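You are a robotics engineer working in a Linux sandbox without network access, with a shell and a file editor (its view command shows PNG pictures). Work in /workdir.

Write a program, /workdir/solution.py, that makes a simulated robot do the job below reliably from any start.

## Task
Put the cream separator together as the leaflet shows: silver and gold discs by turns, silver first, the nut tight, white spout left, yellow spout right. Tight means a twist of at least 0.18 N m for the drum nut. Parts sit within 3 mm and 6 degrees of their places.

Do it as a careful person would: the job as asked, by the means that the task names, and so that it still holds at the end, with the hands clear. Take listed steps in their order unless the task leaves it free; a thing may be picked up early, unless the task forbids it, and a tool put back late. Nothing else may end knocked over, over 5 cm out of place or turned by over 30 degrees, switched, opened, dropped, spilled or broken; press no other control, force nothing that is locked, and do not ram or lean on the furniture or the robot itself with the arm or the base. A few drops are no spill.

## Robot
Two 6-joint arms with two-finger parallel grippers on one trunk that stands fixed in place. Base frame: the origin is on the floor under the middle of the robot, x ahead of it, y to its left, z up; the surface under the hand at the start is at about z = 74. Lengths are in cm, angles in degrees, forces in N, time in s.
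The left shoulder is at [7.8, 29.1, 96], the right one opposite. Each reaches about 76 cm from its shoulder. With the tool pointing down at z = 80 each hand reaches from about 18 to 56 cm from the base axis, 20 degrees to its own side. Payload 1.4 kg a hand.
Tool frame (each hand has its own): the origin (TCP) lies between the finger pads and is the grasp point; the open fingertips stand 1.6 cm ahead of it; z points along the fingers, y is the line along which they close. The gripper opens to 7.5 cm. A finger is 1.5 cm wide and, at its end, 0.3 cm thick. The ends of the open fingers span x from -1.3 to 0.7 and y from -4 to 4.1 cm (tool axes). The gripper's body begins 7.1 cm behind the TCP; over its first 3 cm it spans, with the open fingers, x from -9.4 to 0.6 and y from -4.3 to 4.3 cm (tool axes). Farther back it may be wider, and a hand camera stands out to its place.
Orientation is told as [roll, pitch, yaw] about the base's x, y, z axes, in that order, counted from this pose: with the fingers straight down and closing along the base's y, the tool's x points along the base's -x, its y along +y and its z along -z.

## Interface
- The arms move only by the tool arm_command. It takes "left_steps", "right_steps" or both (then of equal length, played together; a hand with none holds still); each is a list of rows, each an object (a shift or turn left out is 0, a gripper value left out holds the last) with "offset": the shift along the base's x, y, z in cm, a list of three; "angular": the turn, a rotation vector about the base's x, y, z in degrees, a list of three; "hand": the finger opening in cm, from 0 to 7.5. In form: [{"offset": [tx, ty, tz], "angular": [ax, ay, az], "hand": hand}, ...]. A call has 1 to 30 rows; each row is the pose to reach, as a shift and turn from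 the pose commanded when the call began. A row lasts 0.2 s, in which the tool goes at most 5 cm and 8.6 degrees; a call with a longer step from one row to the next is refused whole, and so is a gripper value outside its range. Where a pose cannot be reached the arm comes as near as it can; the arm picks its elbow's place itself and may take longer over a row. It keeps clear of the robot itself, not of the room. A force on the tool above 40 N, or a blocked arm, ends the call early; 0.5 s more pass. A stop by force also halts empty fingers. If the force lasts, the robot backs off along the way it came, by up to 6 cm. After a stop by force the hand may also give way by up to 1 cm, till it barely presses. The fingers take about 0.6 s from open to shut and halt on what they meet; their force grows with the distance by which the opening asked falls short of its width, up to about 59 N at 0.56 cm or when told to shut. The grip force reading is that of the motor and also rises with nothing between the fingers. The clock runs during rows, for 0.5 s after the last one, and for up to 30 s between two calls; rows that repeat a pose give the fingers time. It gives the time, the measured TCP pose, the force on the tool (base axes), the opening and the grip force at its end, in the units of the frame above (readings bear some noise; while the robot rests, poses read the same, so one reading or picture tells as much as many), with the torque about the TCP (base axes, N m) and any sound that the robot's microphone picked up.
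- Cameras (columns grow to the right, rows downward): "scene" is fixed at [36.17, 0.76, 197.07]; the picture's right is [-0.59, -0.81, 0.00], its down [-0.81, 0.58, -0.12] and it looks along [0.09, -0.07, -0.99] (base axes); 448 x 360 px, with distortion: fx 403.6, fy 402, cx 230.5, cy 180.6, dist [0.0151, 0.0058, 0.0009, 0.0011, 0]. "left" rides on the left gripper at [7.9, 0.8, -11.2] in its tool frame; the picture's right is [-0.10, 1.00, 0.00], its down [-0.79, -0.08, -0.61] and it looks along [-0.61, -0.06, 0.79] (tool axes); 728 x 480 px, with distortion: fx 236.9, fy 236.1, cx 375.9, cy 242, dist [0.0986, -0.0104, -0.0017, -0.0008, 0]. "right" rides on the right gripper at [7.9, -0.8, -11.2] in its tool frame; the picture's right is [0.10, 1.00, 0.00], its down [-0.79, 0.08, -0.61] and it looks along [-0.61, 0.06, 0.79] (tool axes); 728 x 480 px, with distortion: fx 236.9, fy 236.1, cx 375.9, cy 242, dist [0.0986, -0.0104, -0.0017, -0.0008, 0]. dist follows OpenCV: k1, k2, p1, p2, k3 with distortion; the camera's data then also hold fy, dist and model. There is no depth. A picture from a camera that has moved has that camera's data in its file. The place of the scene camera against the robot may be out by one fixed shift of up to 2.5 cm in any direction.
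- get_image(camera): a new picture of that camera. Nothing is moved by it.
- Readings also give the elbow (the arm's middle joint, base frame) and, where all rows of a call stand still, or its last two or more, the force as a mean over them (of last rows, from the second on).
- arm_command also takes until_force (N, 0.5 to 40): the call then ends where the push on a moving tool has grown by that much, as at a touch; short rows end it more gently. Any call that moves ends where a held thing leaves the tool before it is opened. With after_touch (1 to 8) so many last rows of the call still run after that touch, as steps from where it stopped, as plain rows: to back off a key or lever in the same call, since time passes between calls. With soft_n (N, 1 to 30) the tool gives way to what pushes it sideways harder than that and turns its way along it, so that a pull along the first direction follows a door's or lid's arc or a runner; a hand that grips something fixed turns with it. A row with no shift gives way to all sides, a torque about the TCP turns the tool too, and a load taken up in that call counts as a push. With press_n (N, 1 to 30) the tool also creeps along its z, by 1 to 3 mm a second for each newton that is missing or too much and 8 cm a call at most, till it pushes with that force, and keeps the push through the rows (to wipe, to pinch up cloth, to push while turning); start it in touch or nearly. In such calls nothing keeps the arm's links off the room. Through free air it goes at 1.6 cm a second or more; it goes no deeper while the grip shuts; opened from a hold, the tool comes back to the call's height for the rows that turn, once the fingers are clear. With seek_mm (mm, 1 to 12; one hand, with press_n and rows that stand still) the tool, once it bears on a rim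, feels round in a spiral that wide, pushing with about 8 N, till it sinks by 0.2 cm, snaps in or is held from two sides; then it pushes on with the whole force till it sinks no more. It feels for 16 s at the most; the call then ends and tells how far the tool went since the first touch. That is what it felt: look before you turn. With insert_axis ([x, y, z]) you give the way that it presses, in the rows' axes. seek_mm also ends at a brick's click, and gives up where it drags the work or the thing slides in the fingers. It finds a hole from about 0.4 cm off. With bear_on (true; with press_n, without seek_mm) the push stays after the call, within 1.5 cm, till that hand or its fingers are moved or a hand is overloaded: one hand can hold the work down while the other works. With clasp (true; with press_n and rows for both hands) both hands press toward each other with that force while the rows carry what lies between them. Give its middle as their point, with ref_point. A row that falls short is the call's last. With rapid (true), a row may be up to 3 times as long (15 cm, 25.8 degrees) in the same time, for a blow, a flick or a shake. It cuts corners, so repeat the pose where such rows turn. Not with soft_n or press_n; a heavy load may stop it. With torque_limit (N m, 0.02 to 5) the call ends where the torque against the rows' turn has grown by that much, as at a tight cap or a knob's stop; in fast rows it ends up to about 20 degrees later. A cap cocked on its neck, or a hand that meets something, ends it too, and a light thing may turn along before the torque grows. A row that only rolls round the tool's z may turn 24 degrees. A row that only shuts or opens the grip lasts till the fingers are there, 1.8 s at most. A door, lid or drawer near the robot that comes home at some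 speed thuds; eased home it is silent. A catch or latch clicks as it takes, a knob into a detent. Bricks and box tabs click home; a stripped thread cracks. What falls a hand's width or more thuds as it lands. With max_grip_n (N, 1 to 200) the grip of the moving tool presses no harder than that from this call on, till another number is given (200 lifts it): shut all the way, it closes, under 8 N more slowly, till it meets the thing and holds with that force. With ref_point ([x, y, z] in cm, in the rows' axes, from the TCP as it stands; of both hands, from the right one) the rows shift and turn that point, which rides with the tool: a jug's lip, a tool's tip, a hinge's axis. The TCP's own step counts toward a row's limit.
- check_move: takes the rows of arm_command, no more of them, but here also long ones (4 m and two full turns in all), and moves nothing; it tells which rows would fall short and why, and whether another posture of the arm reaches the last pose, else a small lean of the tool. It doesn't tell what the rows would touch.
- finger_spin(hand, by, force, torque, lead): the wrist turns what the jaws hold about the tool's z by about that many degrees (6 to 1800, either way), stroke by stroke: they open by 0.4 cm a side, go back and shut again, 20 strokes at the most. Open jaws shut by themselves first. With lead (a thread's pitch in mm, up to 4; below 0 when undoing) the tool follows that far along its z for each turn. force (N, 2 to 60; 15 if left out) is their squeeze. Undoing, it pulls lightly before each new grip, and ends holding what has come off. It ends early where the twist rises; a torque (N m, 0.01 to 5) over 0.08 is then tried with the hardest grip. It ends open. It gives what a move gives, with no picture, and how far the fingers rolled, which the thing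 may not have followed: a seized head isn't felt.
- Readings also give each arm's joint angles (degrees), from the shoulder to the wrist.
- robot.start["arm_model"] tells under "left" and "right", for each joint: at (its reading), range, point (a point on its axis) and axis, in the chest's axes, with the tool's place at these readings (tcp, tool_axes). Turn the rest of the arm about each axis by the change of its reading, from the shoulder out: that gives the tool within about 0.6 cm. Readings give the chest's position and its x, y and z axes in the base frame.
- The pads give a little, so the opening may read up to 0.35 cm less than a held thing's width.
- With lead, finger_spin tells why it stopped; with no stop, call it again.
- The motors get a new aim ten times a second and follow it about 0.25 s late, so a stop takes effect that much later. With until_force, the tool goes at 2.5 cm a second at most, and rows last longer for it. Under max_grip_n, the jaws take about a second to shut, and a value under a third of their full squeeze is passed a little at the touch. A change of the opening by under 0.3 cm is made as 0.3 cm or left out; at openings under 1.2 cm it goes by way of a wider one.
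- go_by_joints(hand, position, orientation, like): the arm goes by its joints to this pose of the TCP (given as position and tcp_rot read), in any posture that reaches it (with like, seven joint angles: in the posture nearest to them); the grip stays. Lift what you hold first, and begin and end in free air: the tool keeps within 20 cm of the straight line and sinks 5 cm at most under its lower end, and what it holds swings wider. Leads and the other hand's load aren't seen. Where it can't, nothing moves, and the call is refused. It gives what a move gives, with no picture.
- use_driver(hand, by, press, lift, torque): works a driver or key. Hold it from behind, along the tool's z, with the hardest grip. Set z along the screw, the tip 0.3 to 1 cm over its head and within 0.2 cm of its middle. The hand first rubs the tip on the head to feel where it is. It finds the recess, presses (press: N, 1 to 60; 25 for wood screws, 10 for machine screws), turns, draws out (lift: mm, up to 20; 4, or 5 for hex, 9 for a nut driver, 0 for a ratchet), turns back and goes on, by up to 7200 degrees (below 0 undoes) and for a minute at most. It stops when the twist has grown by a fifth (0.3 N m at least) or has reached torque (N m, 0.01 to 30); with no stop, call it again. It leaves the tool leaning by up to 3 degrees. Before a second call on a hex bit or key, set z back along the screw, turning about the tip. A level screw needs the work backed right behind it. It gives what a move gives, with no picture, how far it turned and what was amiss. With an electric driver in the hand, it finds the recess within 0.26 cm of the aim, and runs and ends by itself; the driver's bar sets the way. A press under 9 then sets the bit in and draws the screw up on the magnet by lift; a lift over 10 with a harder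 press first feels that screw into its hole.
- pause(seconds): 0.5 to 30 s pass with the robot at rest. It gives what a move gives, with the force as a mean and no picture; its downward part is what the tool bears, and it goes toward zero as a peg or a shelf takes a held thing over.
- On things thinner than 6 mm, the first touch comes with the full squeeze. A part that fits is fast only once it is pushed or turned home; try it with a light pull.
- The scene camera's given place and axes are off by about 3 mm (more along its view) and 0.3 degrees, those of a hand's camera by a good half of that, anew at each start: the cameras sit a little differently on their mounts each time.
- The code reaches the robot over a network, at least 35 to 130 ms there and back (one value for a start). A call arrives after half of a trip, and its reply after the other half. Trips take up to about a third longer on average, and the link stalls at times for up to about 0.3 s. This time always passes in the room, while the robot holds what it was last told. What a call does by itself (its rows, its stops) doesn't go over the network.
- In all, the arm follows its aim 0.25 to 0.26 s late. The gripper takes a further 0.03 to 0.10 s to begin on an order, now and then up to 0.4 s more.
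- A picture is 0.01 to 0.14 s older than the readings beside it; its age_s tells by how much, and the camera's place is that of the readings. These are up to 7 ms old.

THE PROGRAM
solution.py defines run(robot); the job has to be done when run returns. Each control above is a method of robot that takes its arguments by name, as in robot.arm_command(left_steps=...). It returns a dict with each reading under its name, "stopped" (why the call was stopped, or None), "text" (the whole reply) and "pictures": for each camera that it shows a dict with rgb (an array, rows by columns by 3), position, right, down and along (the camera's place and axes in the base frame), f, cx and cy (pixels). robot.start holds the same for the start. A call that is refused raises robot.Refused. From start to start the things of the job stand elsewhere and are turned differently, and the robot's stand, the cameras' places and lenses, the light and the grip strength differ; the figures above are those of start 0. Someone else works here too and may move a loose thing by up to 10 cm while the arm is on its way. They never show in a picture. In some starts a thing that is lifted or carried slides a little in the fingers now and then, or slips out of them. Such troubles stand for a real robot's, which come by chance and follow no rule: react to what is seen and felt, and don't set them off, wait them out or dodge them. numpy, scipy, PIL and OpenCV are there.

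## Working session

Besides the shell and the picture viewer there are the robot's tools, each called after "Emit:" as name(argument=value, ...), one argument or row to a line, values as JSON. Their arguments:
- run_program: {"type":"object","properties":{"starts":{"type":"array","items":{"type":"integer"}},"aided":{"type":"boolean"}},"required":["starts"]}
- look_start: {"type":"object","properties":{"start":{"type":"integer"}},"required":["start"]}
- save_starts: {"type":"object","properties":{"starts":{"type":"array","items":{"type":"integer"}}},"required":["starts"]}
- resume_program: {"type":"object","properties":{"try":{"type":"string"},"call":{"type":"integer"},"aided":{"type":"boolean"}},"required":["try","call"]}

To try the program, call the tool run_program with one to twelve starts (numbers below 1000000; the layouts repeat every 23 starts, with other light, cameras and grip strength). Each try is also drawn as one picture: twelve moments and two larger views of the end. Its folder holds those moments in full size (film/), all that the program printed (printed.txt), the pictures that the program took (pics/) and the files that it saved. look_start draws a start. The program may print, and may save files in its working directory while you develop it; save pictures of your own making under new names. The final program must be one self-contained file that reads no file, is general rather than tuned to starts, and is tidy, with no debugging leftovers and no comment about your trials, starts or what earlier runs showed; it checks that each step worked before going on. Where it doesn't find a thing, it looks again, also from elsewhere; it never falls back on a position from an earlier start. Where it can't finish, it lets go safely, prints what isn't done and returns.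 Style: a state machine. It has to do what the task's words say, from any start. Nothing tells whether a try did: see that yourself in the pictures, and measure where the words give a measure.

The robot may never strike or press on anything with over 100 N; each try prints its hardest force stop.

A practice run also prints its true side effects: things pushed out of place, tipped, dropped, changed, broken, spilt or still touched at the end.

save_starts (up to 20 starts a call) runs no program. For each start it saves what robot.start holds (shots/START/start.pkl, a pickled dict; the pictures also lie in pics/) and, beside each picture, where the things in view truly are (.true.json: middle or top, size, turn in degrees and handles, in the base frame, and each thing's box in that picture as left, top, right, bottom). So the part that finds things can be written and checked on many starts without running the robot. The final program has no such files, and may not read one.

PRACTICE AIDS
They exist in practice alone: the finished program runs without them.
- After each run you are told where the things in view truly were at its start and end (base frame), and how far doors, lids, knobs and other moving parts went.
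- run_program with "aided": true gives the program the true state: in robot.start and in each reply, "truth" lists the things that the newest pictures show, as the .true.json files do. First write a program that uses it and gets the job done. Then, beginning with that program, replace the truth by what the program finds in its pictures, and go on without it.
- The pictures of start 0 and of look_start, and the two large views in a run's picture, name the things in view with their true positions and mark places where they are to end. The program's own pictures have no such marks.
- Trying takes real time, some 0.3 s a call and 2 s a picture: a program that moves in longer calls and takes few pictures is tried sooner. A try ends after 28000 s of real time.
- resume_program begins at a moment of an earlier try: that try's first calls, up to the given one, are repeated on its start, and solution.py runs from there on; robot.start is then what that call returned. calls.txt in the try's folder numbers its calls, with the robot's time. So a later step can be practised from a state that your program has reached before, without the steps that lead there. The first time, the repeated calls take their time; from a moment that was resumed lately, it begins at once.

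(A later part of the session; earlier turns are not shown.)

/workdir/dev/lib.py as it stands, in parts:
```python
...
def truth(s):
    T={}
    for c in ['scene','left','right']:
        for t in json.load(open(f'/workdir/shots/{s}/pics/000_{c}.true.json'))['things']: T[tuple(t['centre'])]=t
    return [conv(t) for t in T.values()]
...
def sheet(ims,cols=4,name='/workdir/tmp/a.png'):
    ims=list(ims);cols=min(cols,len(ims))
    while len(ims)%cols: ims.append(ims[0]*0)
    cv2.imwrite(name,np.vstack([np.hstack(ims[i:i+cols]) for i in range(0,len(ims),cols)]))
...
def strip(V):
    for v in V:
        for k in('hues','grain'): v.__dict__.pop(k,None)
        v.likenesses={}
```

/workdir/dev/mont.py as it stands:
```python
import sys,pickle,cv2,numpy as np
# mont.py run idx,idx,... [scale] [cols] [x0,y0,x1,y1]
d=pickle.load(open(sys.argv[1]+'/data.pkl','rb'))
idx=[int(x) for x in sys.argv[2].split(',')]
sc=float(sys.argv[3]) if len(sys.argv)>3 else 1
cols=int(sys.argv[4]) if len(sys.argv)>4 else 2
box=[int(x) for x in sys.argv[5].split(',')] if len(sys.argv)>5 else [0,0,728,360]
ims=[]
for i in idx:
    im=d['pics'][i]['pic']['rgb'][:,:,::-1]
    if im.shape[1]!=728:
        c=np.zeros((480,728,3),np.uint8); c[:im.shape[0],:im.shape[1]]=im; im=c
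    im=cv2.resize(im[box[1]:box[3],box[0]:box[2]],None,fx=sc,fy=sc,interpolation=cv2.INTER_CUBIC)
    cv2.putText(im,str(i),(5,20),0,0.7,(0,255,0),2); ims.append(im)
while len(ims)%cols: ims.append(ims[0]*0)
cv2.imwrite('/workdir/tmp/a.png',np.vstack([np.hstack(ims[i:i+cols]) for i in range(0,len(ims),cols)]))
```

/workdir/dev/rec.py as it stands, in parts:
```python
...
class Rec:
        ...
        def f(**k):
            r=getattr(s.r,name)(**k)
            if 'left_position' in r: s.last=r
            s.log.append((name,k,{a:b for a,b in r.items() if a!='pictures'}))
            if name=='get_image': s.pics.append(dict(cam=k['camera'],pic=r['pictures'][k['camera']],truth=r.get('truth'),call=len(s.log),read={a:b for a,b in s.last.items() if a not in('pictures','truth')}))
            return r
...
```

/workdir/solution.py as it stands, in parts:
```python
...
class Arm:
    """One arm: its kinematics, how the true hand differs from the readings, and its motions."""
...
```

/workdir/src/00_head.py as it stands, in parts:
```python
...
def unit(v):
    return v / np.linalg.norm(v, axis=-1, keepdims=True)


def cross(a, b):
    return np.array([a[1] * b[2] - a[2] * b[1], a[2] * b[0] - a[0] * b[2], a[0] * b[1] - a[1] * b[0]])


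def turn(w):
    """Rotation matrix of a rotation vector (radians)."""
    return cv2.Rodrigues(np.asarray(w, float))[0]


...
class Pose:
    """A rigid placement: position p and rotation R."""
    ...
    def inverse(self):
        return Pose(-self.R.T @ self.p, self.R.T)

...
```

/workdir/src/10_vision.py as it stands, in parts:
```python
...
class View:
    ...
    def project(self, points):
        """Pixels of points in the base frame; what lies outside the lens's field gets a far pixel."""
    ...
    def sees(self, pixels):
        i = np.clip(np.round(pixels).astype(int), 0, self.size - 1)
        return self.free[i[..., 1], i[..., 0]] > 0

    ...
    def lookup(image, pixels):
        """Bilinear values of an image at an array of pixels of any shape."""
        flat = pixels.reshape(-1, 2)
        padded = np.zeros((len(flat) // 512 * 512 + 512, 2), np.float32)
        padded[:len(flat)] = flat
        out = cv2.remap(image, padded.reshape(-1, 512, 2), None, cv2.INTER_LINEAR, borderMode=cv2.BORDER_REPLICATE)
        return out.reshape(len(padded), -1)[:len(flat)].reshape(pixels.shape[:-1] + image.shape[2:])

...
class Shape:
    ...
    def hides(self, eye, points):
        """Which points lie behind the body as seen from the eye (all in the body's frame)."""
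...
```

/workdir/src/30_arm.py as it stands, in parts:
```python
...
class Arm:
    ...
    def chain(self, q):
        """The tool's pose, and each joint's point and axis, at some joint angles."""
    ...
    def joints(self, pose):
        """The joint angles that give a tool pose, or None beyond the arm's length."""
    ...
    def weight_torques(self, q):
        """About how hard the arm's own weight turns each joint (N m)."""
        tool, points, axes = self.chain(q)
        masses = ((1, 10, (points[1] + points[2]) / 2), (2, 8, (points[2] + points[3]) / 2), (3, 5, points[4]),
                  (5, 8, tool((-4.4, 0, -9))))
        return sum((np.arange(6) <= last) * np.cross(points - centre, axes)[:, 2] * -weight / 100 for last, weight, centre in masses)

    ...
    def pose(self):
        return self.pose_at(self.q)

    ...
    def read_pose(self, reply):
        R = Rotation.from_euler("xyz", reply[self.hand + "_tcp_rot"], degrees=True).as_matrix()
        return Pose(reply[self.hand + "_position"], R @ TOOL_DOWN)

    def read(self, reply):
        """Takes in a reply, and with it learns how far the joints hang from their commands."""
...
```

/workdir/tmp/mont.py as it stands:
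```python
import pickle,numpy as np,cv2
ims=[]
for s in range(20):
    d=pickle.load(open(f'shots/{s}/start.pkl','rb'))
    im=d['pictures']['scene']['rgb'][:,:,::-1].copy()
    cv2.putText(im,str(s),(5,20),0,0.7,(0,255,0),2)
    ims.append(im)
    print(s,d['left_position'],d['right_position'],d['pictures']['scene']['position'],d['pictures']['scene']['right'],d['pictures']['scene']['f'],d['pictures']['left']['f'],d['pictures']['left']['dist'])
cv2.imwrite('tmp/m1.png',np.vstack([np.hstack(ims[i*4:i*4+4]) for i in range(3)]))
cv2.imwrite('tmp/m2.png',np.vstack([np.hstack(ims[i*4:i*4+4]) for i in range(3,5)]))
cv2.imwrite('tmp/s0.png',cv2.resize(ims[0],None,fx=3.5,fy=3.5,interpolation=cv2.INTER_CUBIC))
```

View /workdir/start0/pics/000_scene.png

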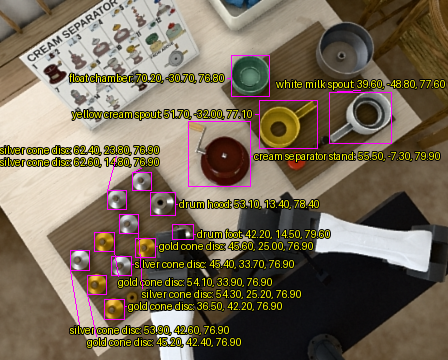

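```bash
cd /workdir; ls start0 start0/pics pics shots | head -80; ls runs/010_start0 runs/009_start3; python3 -c "
import json
for t in json.load(open('shots/0/pics/000_scene.true.json'))['things']: print(t)"; cat dev/e5.py
```

```text
pics:

shots:
0
1
10
11
12
13
14
15
16
17
18
19
2
20
21
22
23
24
25
26
27
28
29
3
30
31
32
33
34
35
36
37
38
39
4
5
6
7
8
9

start0:
pics

start0/pics:
000_left.json
000_left.png
000_right.json
000_right.png
000_scene.json
000_scene.png
runs/009_start3:
calls.txt
data.pkl
film
film.png
pics
printed.txt
solution.py

runs/010_start0:
calls.txt
data.pkl
film
film.png
pics
printed.txt
solution.py
{'name': 'cream separator stand', 'centre': [55.5, -7.3, 79.9], 'size': [15.0, 21.0, 11.8], 'yaw': -55.0, 'tilt': 0, 'foot_top_z': [74.0, 85.8], 'box': [188, 121, 250, 186]}
{'name': 'drum foot', 'centre': [42.2, 14.5, 79.6], 'size': [6.7, 6.7, 9.7], 'yaw': -104.0, 'tilt': 0, 'foot_top_z': [74.8, 84.5], 'box': [172, 224, 193, 239]}
{'name': 'silver cone disc', 'centre': [45.4, 33.7, 76.9], 'size': [5.5, 5.5, 1.7], 'yaw': -89.0, 'tilt': 0, 'foot_top_z': [76.1, 77.8], 'box': [111, 256, 131, 275]}
{'name': 'gold cone disc', 'centre': [36.5, 42.2, 76.9], 'size': [5.5, 5.5, 1.7], 'yaw': -89.0, 'tilt': 0, 'foot_top_z': [76.1, 77.8], 'box': [104, 299, 124, 319]}
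{'name': 'silver cone disc', 'centre': [62.6, 14.8, 76.9], 'size': [5.5, 5.5, 1.7], 'yaw': -89.0, 'tilt': 0, 'foot_top_z': [76.1, 77.8], 'box': [132, 172, 151, 190]}
{'name': 'gold cone disc', 'centre': [54.1, 33.9, 76.9], 'size': [5.5, 5.5, 1.7], 'yaw': -89.0, 'tilt': 0, 'foot_top_z': [76.1, 77.8], 'box': [94, 232, 114, 251]}
{'name': 'silver cone disc', 'centre': [53.9, 42.6, 76.9], 'size': [5.5, 5.5, 1.7], 'yaw': -89.0, 'tilt': 0, 'foot_top_z': [76.1, 77.8], 'box': [70, 250, 89, 270]}
{'name': 'gold cone disc', 'centre': [45.6, 25.0, 76.9], 'size': [5.5, 5.5, 1.7], 'yaw': -89.0, 'tilt': 0, 'foot_top_z': [76.1, 77.8], 'box': [135, 238, 155, 257]}
{'name': 'silver cone disc', 'centre': [62.4, 23.8, 76.9], 'size': [5.5, 5.5, 1.7], 'yaw': -89.0, 'tilt': 0, 'foot_top_z': [76.1, 77.8], 'box': [107, 190, 126, 209]}
{'name': 'gold cone disc', 'centre': [45.2, 42.4, 76.9], 'size': [5.5, 5.5, 1.7], 'yaw': -89.0, 'tilt': 0, 'foot_top_z': [76.1, 77.8], 'box': [87, 275, 106, 294]}
{'name': 'silver cone disc', 'centre': [54.3, 25.2, 76.9], 'size': [5.5, 5.5, 1.7], 'yaw': -89.0, 'tilt': 0, 'foot_top_z': [76.1, 77.8], 'box': [119, 214, 138, 233]}
{'name': 'blue neck disc', 'centre': [31.0, 21.7, 76.0], 'size': [5.5, 5.5, 2.8], 'yaw': -44.0, 'tilt': 12, 'foot_top_z': [73.8, 78.1]}
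{'name': 'drum hood', 'centre': [53.1, 13.4, 78.4], 'size': [6.5, 6.5, 7.2], 'yaw': 119.0, 'tilt': 0, 'foot_top_z': [74.8, 82.0], 'box': [150, 192, 175, 215]}
{'name': 'white milk spout', 'centre': [39.6, -48.8, 77.6], 'size': [19.3, 11.6, 5.6], 'yaw': -90.0, 'tilt': 0, 'foot_top_z': [74.8, 80.4], 'box': [329, 92, 391, 143]}
{'name': 'yellow cream spout', 'centre': [51.7, -32.0, 77.1], 'size': [19.3, 11.6, 4.6], 'yaw': -90.0, 'tilt': 0, 'foot_top_z': [74.8, 79.4], 'box': [259, 100, 317, 148]}
{'name': 'float chamber', 'centre': [70.2, -30.7, 76.8], 'size': [11.7, 11.7, 4.0], 'yaw': -22.0, 'tilt': 0, 'foot_top_z': [74.8, 78.8], 'box': [231, 55, 269, 96]}
def run(robot):
    np.set_printoptions(suppress=True,linewidth=200,precision=2)
    b=Bot2(robot); h='left'; K=b.K[h]
    b.gop('right',[30,-45,100],tilted(-20,10))
    R=tilted(-45,30); P=np.array([37,-2,96.])
    def e(tag,T):
        p,Rm=b.pose(h); print(tag,R.T[:0].size*'',(Rot.from_euler('z',45,degrees=True).apply(p-T)*10).round(1),b.err(h))
    b.gop(h,P+[0,0,4],R,hold=2); e('arr',P+[0,0,4])
    for n in (2,2,2,6,6,6):
        b.line(h,P+[0,0,3],R,n=2); b.line(h,P,R,n=n,hold=3); e('down%d'%n,P)
    for i in range(1,7):
        T=P-[0,0,.4*i]; b.line(h,T,R,n=2,hold=3); e('step',T)
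    for k in range(3):
        b.line(h,P+[0,0,3],R,n=2); b.line(h,P,R,n=2,hold=3);T=P-[0,0,1.5]; b.line(h,T,R,n=3,hold=3); e('cont',T)
    # decaying dither in the joints
    rng=np.random.default_rng(0); D=np.radians([.3,.6,.6,1.,.9,1.])
    for k in range(8):
        T=P+rng.uniform(-.4,.4,3); q=b.ik(h,T,R)
        b.rows(h,[q+D*a for a in (1.8,-1.6,1.4,-1.2,1.0,-.8,.6,-.4,0,0)]); e('dither',T)
    for k in range(8):
        T=P+rng.uniform(-.4,.4,3); q=b.ik(h,T,R)
        b.rows(h,[q+D*a for a in (1.3,1.3,-1.1,-1.1,.9,.9,-.7,-.7,.5,.5,0,0)]); e('dither2',T)
    b.save()
```

```bash
cd /workdir; python3 dev/mont.py runs/010_start0 0,3,6,7,8,9,11,13,15,16 1 2 0,0,728,330
```

```text
(no output)
```

View /workdir/tmp/a.png

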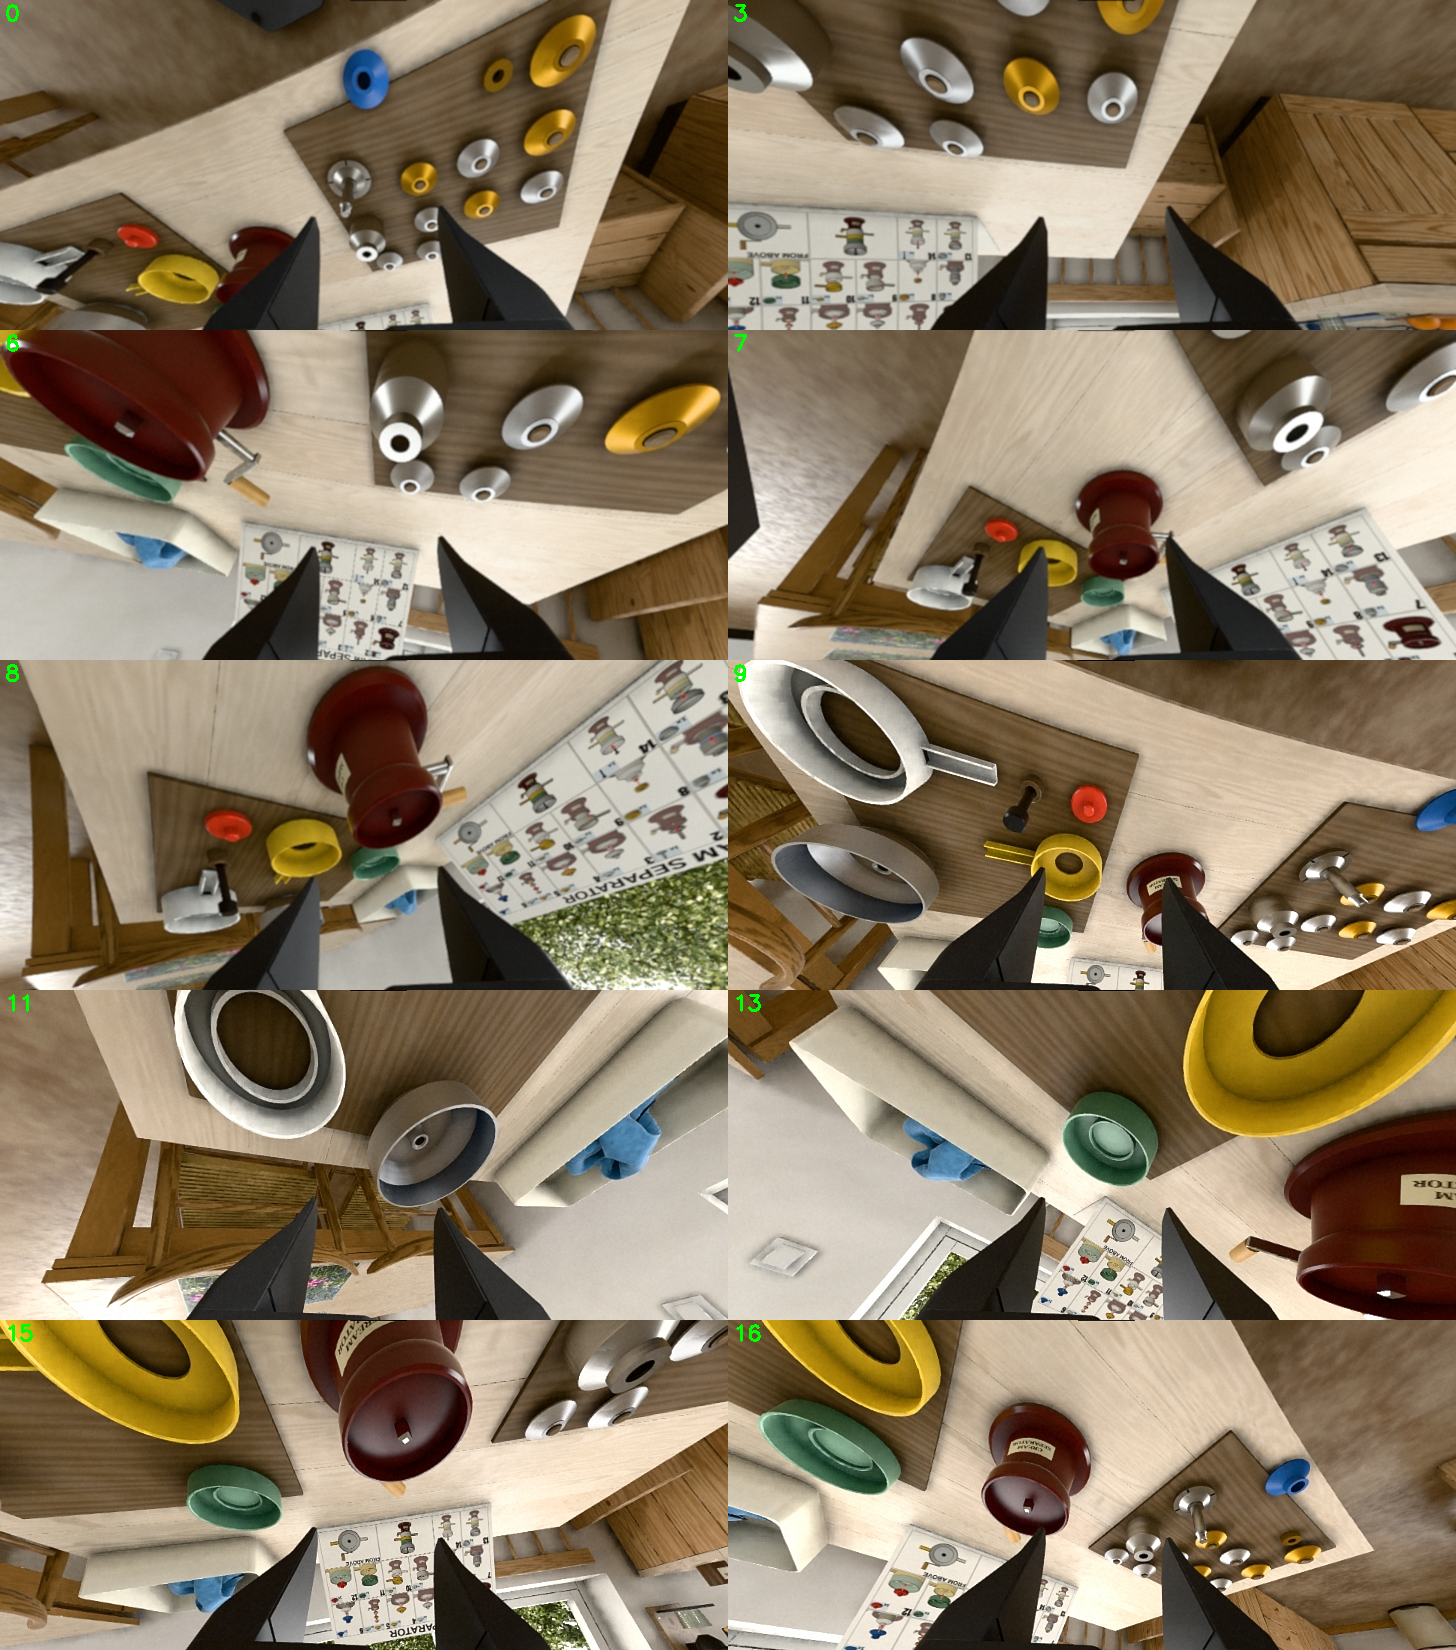

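```bash
cd /workdir; export OMP_NUM_THREADS=1 OPENBLAS_NUM_THREADS=1; cat > tmp/k3.py <<'E'
exec(open('dev/lib.py').read())
for run in ['009_start3','009_start8','010_start0','010_start1','010_start2','008_start0']:
    d=pickle.load(open('runs/'+run+'/data.pkl','rb'))
    class R: start=d['start']
    for h in('left','right'):
        a=Arm(R,h);cmd=a.read_pose(d['start']);L=[];Tq=[];W=[];S=[];qp=a.q
        for n,k,r in d['log']:
            if n=='arm_command' and k.get(h+'_steps'):
                row=k[h+'_steps'][-1];cmd=Pose(cmd.p+row.get('offset',[0,0,0]),turn(np.radians(row.get('angular',[0,0,0])))@cmd.R)
                q=a.joints(a.read_pose(r));c=a.joints(cmd)
                if r.get('stopped') or any('out of reach' in x for x in r): break
                tool,P,A=a.chain(q);J=np.vstack([np.cross(A,tool.p-P).T/100,A.T])
                Tq.append(J.T@np.r_[r[h+'_ft_force'],r[h+'_torque']]);L.append(np.degrees(q-c));W.append(a.weight_torques(q));S.append(np.sign(q-qp));qp=q
        if len(L)<8: continue
        L=np.array(L);Tq=np.array(Tq);W=np.array(W);S=np.array(S);print(run,h,len(L))
        o=[];o2=[]
        for j in range(6):
            X=np.c_[L[:,j],W[:,j]*(j in(1,2,3,4)),np.ones(len(L))];b=np.linalg.lstsq(X,Tq[:,j],rcond=None)[0];o.append('%.2f/%.2f/%.2f(%.2f)'%(*b,np.std(Tq[:,j]-X@b)))
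            X=np.c_[-S[:,j],W[:,j]*(j in(1,2,3,4)),np.ones(len(L))];b=np.linalg.lstsq(X,L[:,j],rcond=None)[0];o2.append('%.2f/%.2f/%.2f(%.2f)'%(*b,np.std(L[:,j]-X@b)))
        print('  K',*o);
        if run[:3]=='010': print('  P',*o2)
print(np.degrees(a.limits).T, a.points)
print([(s,[ (g[1].p[:2].round().tolist(),round(g[1].yaw)) for g in truth(s) if g[0]=='stand'][0]) for s in range(23)])
E
python3 tmp/k3.py
```

```text
Traceback (most recent call last):
  File "/workdir/tmp/k3.py", line 4, in <module>
    class R: start=d['start']
  File "/workdir/tmp/k3.py", line 4, in R
    class R: start=d['start']
                   ~^^^^^^^^^
KeyError: 'start'
```

```bash
cd /workdir; export OMP_NUM_THREADS=1 OPENBLAS_NUM_THREADS=1; sed -i "s|    class R: start=d\['start'\]|    d.setdefault('start',None);d['start']=d['start'] or pickle.load(open('shots/'+run.split('start')[1]+'/start.pkl','rb'))\n    class R: start=d['start']|" tmp/k3.py; python3 tmp/k3.py
```

```text
009_start3 left 44
  K 0.05/0.00/-0.00(0.20) 0.88/0.73/-5.47(0.26) 0.06/9.31/-48.66(0.32) 0.00/8.63/-8.20(0.19) 0.11/5.74/0.03(0.08) 0.02/0.00/0.00(0.03)
009_start8 left 44
  K 0.12/0.00/-0.01(0.22) 0.37/0.38/-2.82(0.30) -0.14/10.60/-55.43(0.29) 0.17/16.67/-15.95(0.18) 0.01/9.11/0.03(0.09) 0.04/0.00/0.01(0.03)
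010_start0 left 10
  K -0.20/0.00/0.01(0.26) -0.26/0.02/-0.08(0.23) 0.67/0.41/-2.10(0.40) 0.02/0.36/-0.34(0.34) 0.08/1.07/0.02(0.09) -0.00/0.00/0.01(0.05)
  P 0.07/0.00/0.02(0.14) 0.27/-0.00/0.04(0.14) 0.22/-0.19/1.03(0.23) 0.55/0.19/-0.15(0.23) 0.53/-0.78/-0.03(0.12) 0.44/0.00/0.05(0.12)
010_start0 right 11
  K -0.37/0.00/0.03(0.13) -0.01/0.02/-0.08(0.35) -0.13/0.28/-1.33(0.53) 0.28/-0.03/-0.01(0.35) 0.13/-0.13/-0.01(0.05) 0.02/0.00/-0.02(0.04)
  P 0.05/0.00/0.02(0.15) 0.17/0.03/-0.32(0.20) 0.13/-0.25/1.45(0.37) 0.63/0.27/-0.36(0.29) 0.38/0.02/-0.00(0.24) 0.69/0.00/-0.01(0.31)
010_start1 left 10
  K -0.37/0.00/-0.15(0.23) 0.09/0.09/-0.57(0.16) 0.08/0.98/-4.80(0.26) -0.00/0.79/-0.52(0.19) -0.19/0.47/0.04(0.06) 0.01/0.00/-0.02(0.04)
  P -0.06/0.00/-0.16(0.08) 0.05/-0.06/0.57(0.19) 0.18/-0.32/1.64(0.38) 0.69/0.34/-0.44(0.28) 0.39/-0.62/-0.01(0.09) 0.46/0.00/-0.18(0.18)
010_start1 right 11
  K -0.13/0.00/0.11(0.24) -0.16/-0.04/0.40(0.19) 0.83/0.11/-0.42(0.21) 0.20/0.05/0.12(0.27) -0.01/-0.62/-0.05(0.10) 0.05/0.00/-0.01(0.02)
  P 0.01/0.00/0.04(0.25) 0.23/-0.02/-0.02(0.12) 0.10/0.11/-0.37(0.24) 0.42/0.33/-0.17(0.21) 0.41/0.15/0.08(0.18) 0.59/0.00/0.09(0.22)
010_start2 left 10
  K -0.86/0.00/-0.01(0.09) -0.05/0.01/-0.11(0.24) 1.08/0.64/-3.22(0.29) 0.26/-0.35/0.13(0.23) 0.03/-0.65/-0.02(0.05) 0.00/0.00/-0.00(0.03)
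  P -0.02/0.00/-0.05(0.03) 0.14/0.02/-0.16(0.16) 0.13/-0.58/2.90(0.14) 0.54/0.67/-0.41(0.13) 0.31/2.43/0.06(0.16) 0.55/0.00/-0.01(0.10)
010_start2 right 11
  K -0.77/0.00/0.00(0.19) 0.14/-0.04/0.23(0.30) 0.73/0.10/-0.52(0.50) 0.20/0.22/-0.13(0.32) -0.09/-0.64/-0.01(0.06) 0.02/0.00/-0.01(0.03)
  P 0.02/0.00/0.02(0.08) 0.16/-0.04/0.21(0.13) 0.07/0.08/-0.34(0.17) 0.68/0.04/-0.05(0.16) 0.29/2.64/0.07(0.12) 0.52/0.00/0.08(0.15)
008_start0 left 30
  K 0.23/0.00/0.01(0.21) 0.13/0.06/-0.43(0.27) 0.20/0.24/-1.18(0.51) -0.05/0.08/-0.02(0.40) 0.09/0.20/-0.00(0.08) 0.00/0.00/-0.00(0.04)
008_start0 right 31
  K 0.33/0.00/-0.03(0.30) -0.37/0.00/-0.03(0.27) 0.32/0.55/-2.75(0.53) -0.15/0.26/-0.14(0.39) -0.05/0.50/-0.02(0.09) 0.03/0.00/-0.01(0.04)
[[-143.  -83.   22.  -85.   14. -114.]
 [ 168.  113.  170.   85.  166.  114.]] [[  5.98 -29.99  91.91]
 [  7.47 -28.66  96.  ]
 [ 11.91 -24.69 121.72]
 [ 30.47  -8.14 125.98]
 [ 33.46  -5.47 118.61]
 [ 30.55  -8.1  115.05]]
[(0, ([53.0, -9.0], 35)), (1, ([51.0, 1.0], 117)), (2, ([55.0, -8.0], 24)), (3, ([58.0, -3.0], -111)), (4, ([52.0, -13.0], -1)), (5, ([53.0, -9.0], -11)), (6, ([52.0, -9.0], 71)), (7, ([53.0, -5.0], 78)), (8, ([54.0, -10.0], 117)), (9, ([52.0, -15.0], 91)), (10, ([51.0, 1.0], 12)), (11, ([59.0, -6.0], 169)), (12, ([51.0, -5.0], -28)), (13, ([52.0, -4.0], -89)), (14, ([51.0, -1.0], 27)), (15, ([59.0, -8.0], -173)), (16, ([54.0, -3.0], 2)), (17, ([52.0, -7.0], 85)), (18, ([52.0, -7.0], 79)), (19, ([52.0, 0.0], 10)), (20, ([51.0, -14.0], 28)), (21, ([56.0, -9.0], 6)), (22, ([52.0, -7.0], 21))]
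```

```bash
cd /workdir; export OMP_NUM_THREADS=1 OPENBLAS_NUM_THREADS=1; cat > tmp/k4.py <<'E'
exec(open('dev/lib.py').read())
for f in sorted(glob.glob('runs/00[2-9]*/data.pkl')):
    d=pickle.load(open(f,'rb'));print(f,len(d['log']),max(np.linalg.norm(r.get(h+'_ft_force',0)) for n,k,r in d['log'] for h in('left','right')))
E
python3 tmp/k4.py; cat dev/e4.py; cut -c1-160 runs/006_start0/printed.txt | tail -30
```

```text
runs/005_start0/data.pkl 32 3.2863353450309964
runs/006_start0/data.pkl 37 14.220056258679149
runs/007_start0/data.pkl 68 3.676955262170047
runs/007_start10/data.pkl 68 32.50476888088885
runs/007_start2/data.pkl 68 5.714892824891819
runs/008_start0/data.pkl 61 3.6565010597564442
runs/008_start21/data.pkl 61 3.2015621187164243
runs/008_start25/data.pkl 61 3.117691453623979
runs/009_start3/data.pkl 45 2.2759613353482084
runs/009_start8/data.pkl 45 2.0049937655763426
def run(robot):
    b=Bot2(robot); rng=np.random.default_rng(1)
    def view(h,p,t,daz=0,roll=0):
        R=tilted(b.az(h,p)+daz,t,roll); q,e=b.K[h].ik(np.array(p,float),R,b.qc[h])
        if e>0.02 or abs(q[3])>1.5: print('skip',h,p,t); return
        b.goq(h,q,hold=3); b.pic(h)
    b.gop('left',[40,12,95],tilted(0,0),hold=3)
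    b.gop('right',[42,-8,108],tilted(80,65),hold=3); b.pic('right'); b.show('left'); b.pic('left')
    b.gop('right',[36,-4,103],tilted(85,65),hold=3); b.pic('right'); b.pic('left')
    b.gop('right',[30,-45,100],tilted(-20,10))
    h='left'
    for a in [([50,30,98],25),([56,30,92],30,0,30),([56,30,92],30,0,-30),([45,32,92],5),([42,35,88],0),([50,36,86],15),([54,36,86],35),([60,26,86],35),([50,38,88],30,50),([50,24,92],30,-40),([42,40,92],25,0,60),([42,28,95],10,0,-60),([38,25,100],5),([48,40,96],25),([56,15,94],35),([58,15,89],35),([48,14,92],15),([45,17,91],30),([40,30,90],10),([38,36,84],10),([39,36,84],30),([34,24,86],10),([36,24,86],30),([45,10,98],25),([55,0,94],40),([50,0,90],40),([45,5,100],25),([35,5,98],10),([35,35,100],10)]:
        view(h,*a)
    h='right'
    for a in [([48,-40,98],25),([56,-35,92],30,0,30),([56,-35,92],30,0,-30),([45,-32,92],5),([52,-30,90],25),([52,-30,90],40),([64,-31,88],42),([66,-31,86],45),([50,-30,92],30,50),([50,-45,94],30,-40),([42,-52,92],10),([38,-50,90],30),([42,-30,92],25,0,60),([42,-28,95],10,0,-60),([43,-27,90],15),([38,-26,86],30),([40,-36,94],15),([38,-38,92],35),([52,-52,96],35),([54,-53,92],35),([50,-50,90],45),([50,-18,100],30),([54,-10,94],30),([50,-10,92],40),([45,-13,86],35),([45,-5,100],25),([35,-5,98],10),([50,-12,98],30)]:
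        view(h,*a)
    b.save()
5.5 [ 2.6  2.9  2.7 -5.2  5.2  5.2] [-0.1  0.2 -0.1  0.3 -0.3 -0.3] [0.4, -0.1, 0.0]
5 [ 2.3  2.8  2.7 -5.2  5.   5.2] [-0.2  0.3  0.2 -0.2  0.   0.2] [1.1, 0.1, -0.3]
4.5 [ 2.3  2.8  2.1 -4.8  5.   5.1] [ 0.1  0.6 -0.2 -0.3  0.5  0.6] [0.4, -0.5, -0.6]
4 [ 1.9  2.5  1.8 -4.3  4.4  4.6] [-0.1  0.5 -0.2 -0.3  0.4  0.6] [-0.9, -0.8, -1.6]
3 [ 1.6  2.   1.5 -3.5  3.6  3.8] [ 0.1  0.5 -0.  -0.5  0.6  0.8] [-0.2, -0.6, -1.1]
2 [ 1.1  1.5  1.1 -2.6  2.6  2.8] [ 0.1  0.5  0.1 -0.6  0.6  0.8] [-0.5, 0.1, -0.4]
1 [ 0.5  1.1  0.5 -1.6  1.6  1.6] [ 0.   0.6 -0.  -0.6  0.6  0.6] [0.4, 0.2, -0.9]
0 [-0.1  0.4  0.1 -0.5  0.4  0.4] [-0.1  0.4  0.1 -0.5  0.4  0.4] [0.8, 0.4, -0.5]
-2 [-1.  -0.8 -0.5  0.9 -1.4 -1.3] [ 0.   0.2  0.5 -1.1  0.6  0.7] [-0.1, -0.2, -1.2]
-1 [-0.7 -0.5 -0.5  1.  -1.3 -1.3] [-0.2  0.  -0.   0.  -0.3 -0.3] [-0.8, -0.2, 0.1]
0 [-0.1 -0.2 -0.   0.6 -0.4 -0.9] [-0.1 -0.2 -0.   0.6 -0.4 -0.9] [-0.3, -0.3, 0.1]
1 [ 0.3  0.5  0.7 -0.5  0.5  0.1] [-0.2  0.   0.2  0.5 -0.5 -0.9] [-0.6, -0.7, -0.4]
 t 32.2 [57.53, -12.5, 85.18] [-0.2, -29.0, 19.4] F [-4.5, -2.0, 5.3] T [0.05, 0.14, 0.04] w 4.0 0.1 q [18.8, 48.9, 0.0, 66.4, 35.7, 89.9, -0.5]  
 t 34.1 [57.16, -12.31, 85.16] [-0.7, -28.1, 26.4] F [-6.8, -4.5, 6.0] T [0.48, 0.08, 1.46] w 1.71 59.2 q [18.7, 49.0, 0.0, 65.8, 37.1, 87.1, -6.7]  
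 t 35.1 [56.98, -12.22, 85.2] [-1.6, -30.4, 27.7] F [3.3, -3.1, 5.2] T [0.26, 0.43, 1.64] w 1.64 59.4 q [18.9, 46.5, 0.0, 71.1, 32.2, 87.1, -7.6]  
[-0.2  0.3 -0.9  0.3 -2.4 -6.8]
 t 36.1 [56.29, -12.8, 85.18] [-3.6, -30.7, 28.1] F [4.7, -4.7, 5.7] T [0.23, 0.37, 1.3] w 1.08 59.1 q [19.2, 43.9, 0.0, 75.9, 29.3, 89.1, -7.6]  
[-0.3  0.4 -0.9 -0.5 -0.7 -7.2]
 t 37.1 [55.44, -13.05, 85.22] [-4.5, -31.3, 27.2] F [4.3, -5.9, 1.5] T [0.36, 0.14, 1.12] w 0.93 58.8 q [19.6, 41.3, 0.0, 80.5, 26.6, 90.5, -6.5]  
[-0.4  0.4 -0.7 -1.3  0.5 -6.5]
 t 38.0 [54.63, -13.33, 85.2] [-4.8, -31.9, 25.5] F [8.3, -5.1, -0.5] T [0.29, 0.33, 0.81] w 0.81 58.9 q [19.9, 39.0, 0.0, 84.8, 24.0, 91.8, -4.8]  
[-0.6  0.6 -0.6 -2.1  1.5 -5.3]
 t 39.0 [53.65, -13.69, 85.22] [-5.5, -32.0, 24.5] F [6.5, -6.7, -0.3] T [0.36, 0.14, 0.61] w 0.71 58.4 q [20.3, 36.8, 0.0, 88.6, 22.3, 93.2, -3.6]  
[-0.8  0.7 -0.8 -2.2  2.7 -4.5]
 t 40.0 [52.42, -14.06, 85.19] [-6.4, -31.8, 24.2] F [8.8, -8.3, 0.2] T [0.34, 0.18, 0.53] w 0.59 59.1 q [20.8, 34.3, 0.0, 92.7, 20.9, 94.6, -2.9]  
[-0.8  0.5 -0.5 -2.1  3.8 -4.3]
 t 41.0 [51.59, -14.29, 85.19] [-6.8, -32.7, 21.5] F [10.9, -7.8, 0.4] T [0.25, 0.09, 0.03] w 0.59 59.0 q [21.3, 32.2, 0.0, 96.5, 18.6, 96.7, -0.1]  
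[-0.9  0.7 -0.3 -3.1  5.6 -2. ]
 t 42.0 [50.66, -14.62, 85.21] [-7.0, -33.4, 18.8] F [12.0, -7.5, -1.4] T [0.16, -0.1, -0.54] w 0.59 59.2 q [21.8, 30.1, 0.0, 100.1, 16.7, 98.7, 2.6]  
[-1.1  0.8 -0.2 -3.7  7.3  0.1]
```

```bash
cd /workdir; export OMP_NUM_THREADS=1 OPENBLAS_NUM_THREADS=1; cat > tmp/k4.py <<'E'
exec(open('dev/lib.py').read())
d=pickle.load(open('runs/006_start0/data.pkl','rb'))
class R: start=pickle.load(open('shots/0/start.pkl','rb'))
a=Arm(R,'right');h='right'
lag=[np.array(l.strip('[]\n').split(),float) for l in open('runs/006_start0/printed.txt').readlines()[-15::2]]
for (n,k,r),l in zip([x for x in d['log'] if x[0]=='arm_command'][-8:],lag):
    q=a.joints(a.read_pose(r));tool,P,A=a.chain(q);J=np.vstack([np.cross(A,tool.p-P).T/100,A.T])
    print(J.T@np.r_[r[h+'_ft_force'],r[h+'_torque']],l)
E
python3 tmp/k4.py
```

```text
[-2.53 -0.97 -1.11 -0.59  0.25 -1.07] [-0.2  0.3 -0.9  0.3 -2.4 -6.8]
[-3.05 -0.2  -1.52 -1.12  0.48 -0.83] [-0.3  0.4 -0.9 -0.5 -0.7 -7.2]
[-3.64 -0.26 -1.1  -0.82  0.74 -0.69] [-0.4  0.4 -0.7 -1.3  0.5 -6.5]
[-4.73 -0.62 -1.74 -1.17  1.16 -0.73] [-0.6  0.6 -0.6 -2.1  1.5 -5.3]
[-5.24 -0.98 -2.56 -1.69  1.54 -0.35] [-0.8  0.7 -0.8 -2.2  2.7 -4.5]
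[-5.74 -0.42 -2.52 -1.9   1.95  0.08] [-0.8  0.5 -0.5 -2.1  3.8 -4.3]
[-2.42 -0.11 -0.54 -0.39  0.86 -0.2 ] [-0.9  0.7 -0.3 -3.1  5.6 -2. ]
[-0.31  0.39  0.31  0.08  0.09 -0.05] [-1.1  0.8 -0.2 -3.7  7.3  0.1]
```

```bash
cd /workdir; export OMP_NUM_THREADS=1 OPENBLAS_NUM_THREADS=1; cat > tmp/m3.py <<'E'
exec(open('dev/lib.py').read())
ims=[]
for s in range(6):
    arms,V,T=pickle.load(open(f'tmp/w{s}.pkl','rb'))
    x,y=np.meshgrid(np.arange(15,75,.5),np.arange(-35,25,.5),indexing='ij');P=np.dstack([x,y,0*x+74.4])
    L=[]
    for v in V:
        uv=v.project(P);b=v.lookup(v.tone[...,0].copy(),uv);ok=v.sees(uv)&(unit(v.pose.p-P)[...,2]>.5)
        for t in T:
            if t.kind=='stand': i=t.pose.inverse();ok[ok]=~t.shape.hides(i(v.pose.p),i(P[ok]))
        L.append(np.where(ok,b,np.nan))
    m=np.nan_to_num(np.nanmedian(L,0));im=cv2.resize(np.clip(m*220,0,255).astype(np.uint8),None,fx=3,fy=3)[::-1,::-1]
    ims.append(np.ascontiguousarray(im));print(np.percentile(m[m>0],[10,30,50,70,90]))
sheet(ims,3)
E
python3 tmp/m3.py 2>/dev/null
```

```text
[0.26 0.41 0.55 0.86 0.95]
[0.28 0.42 0.53 0.85 0.94]
[0.31 0.45 0.62 0.87 0.95]
[0.25 0.37 0.56 0.84 0.95]
[0.24 0.37 0.65 0.76 0.88]
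[0.23 0.37 0.54 0.79 0.9 ]
```

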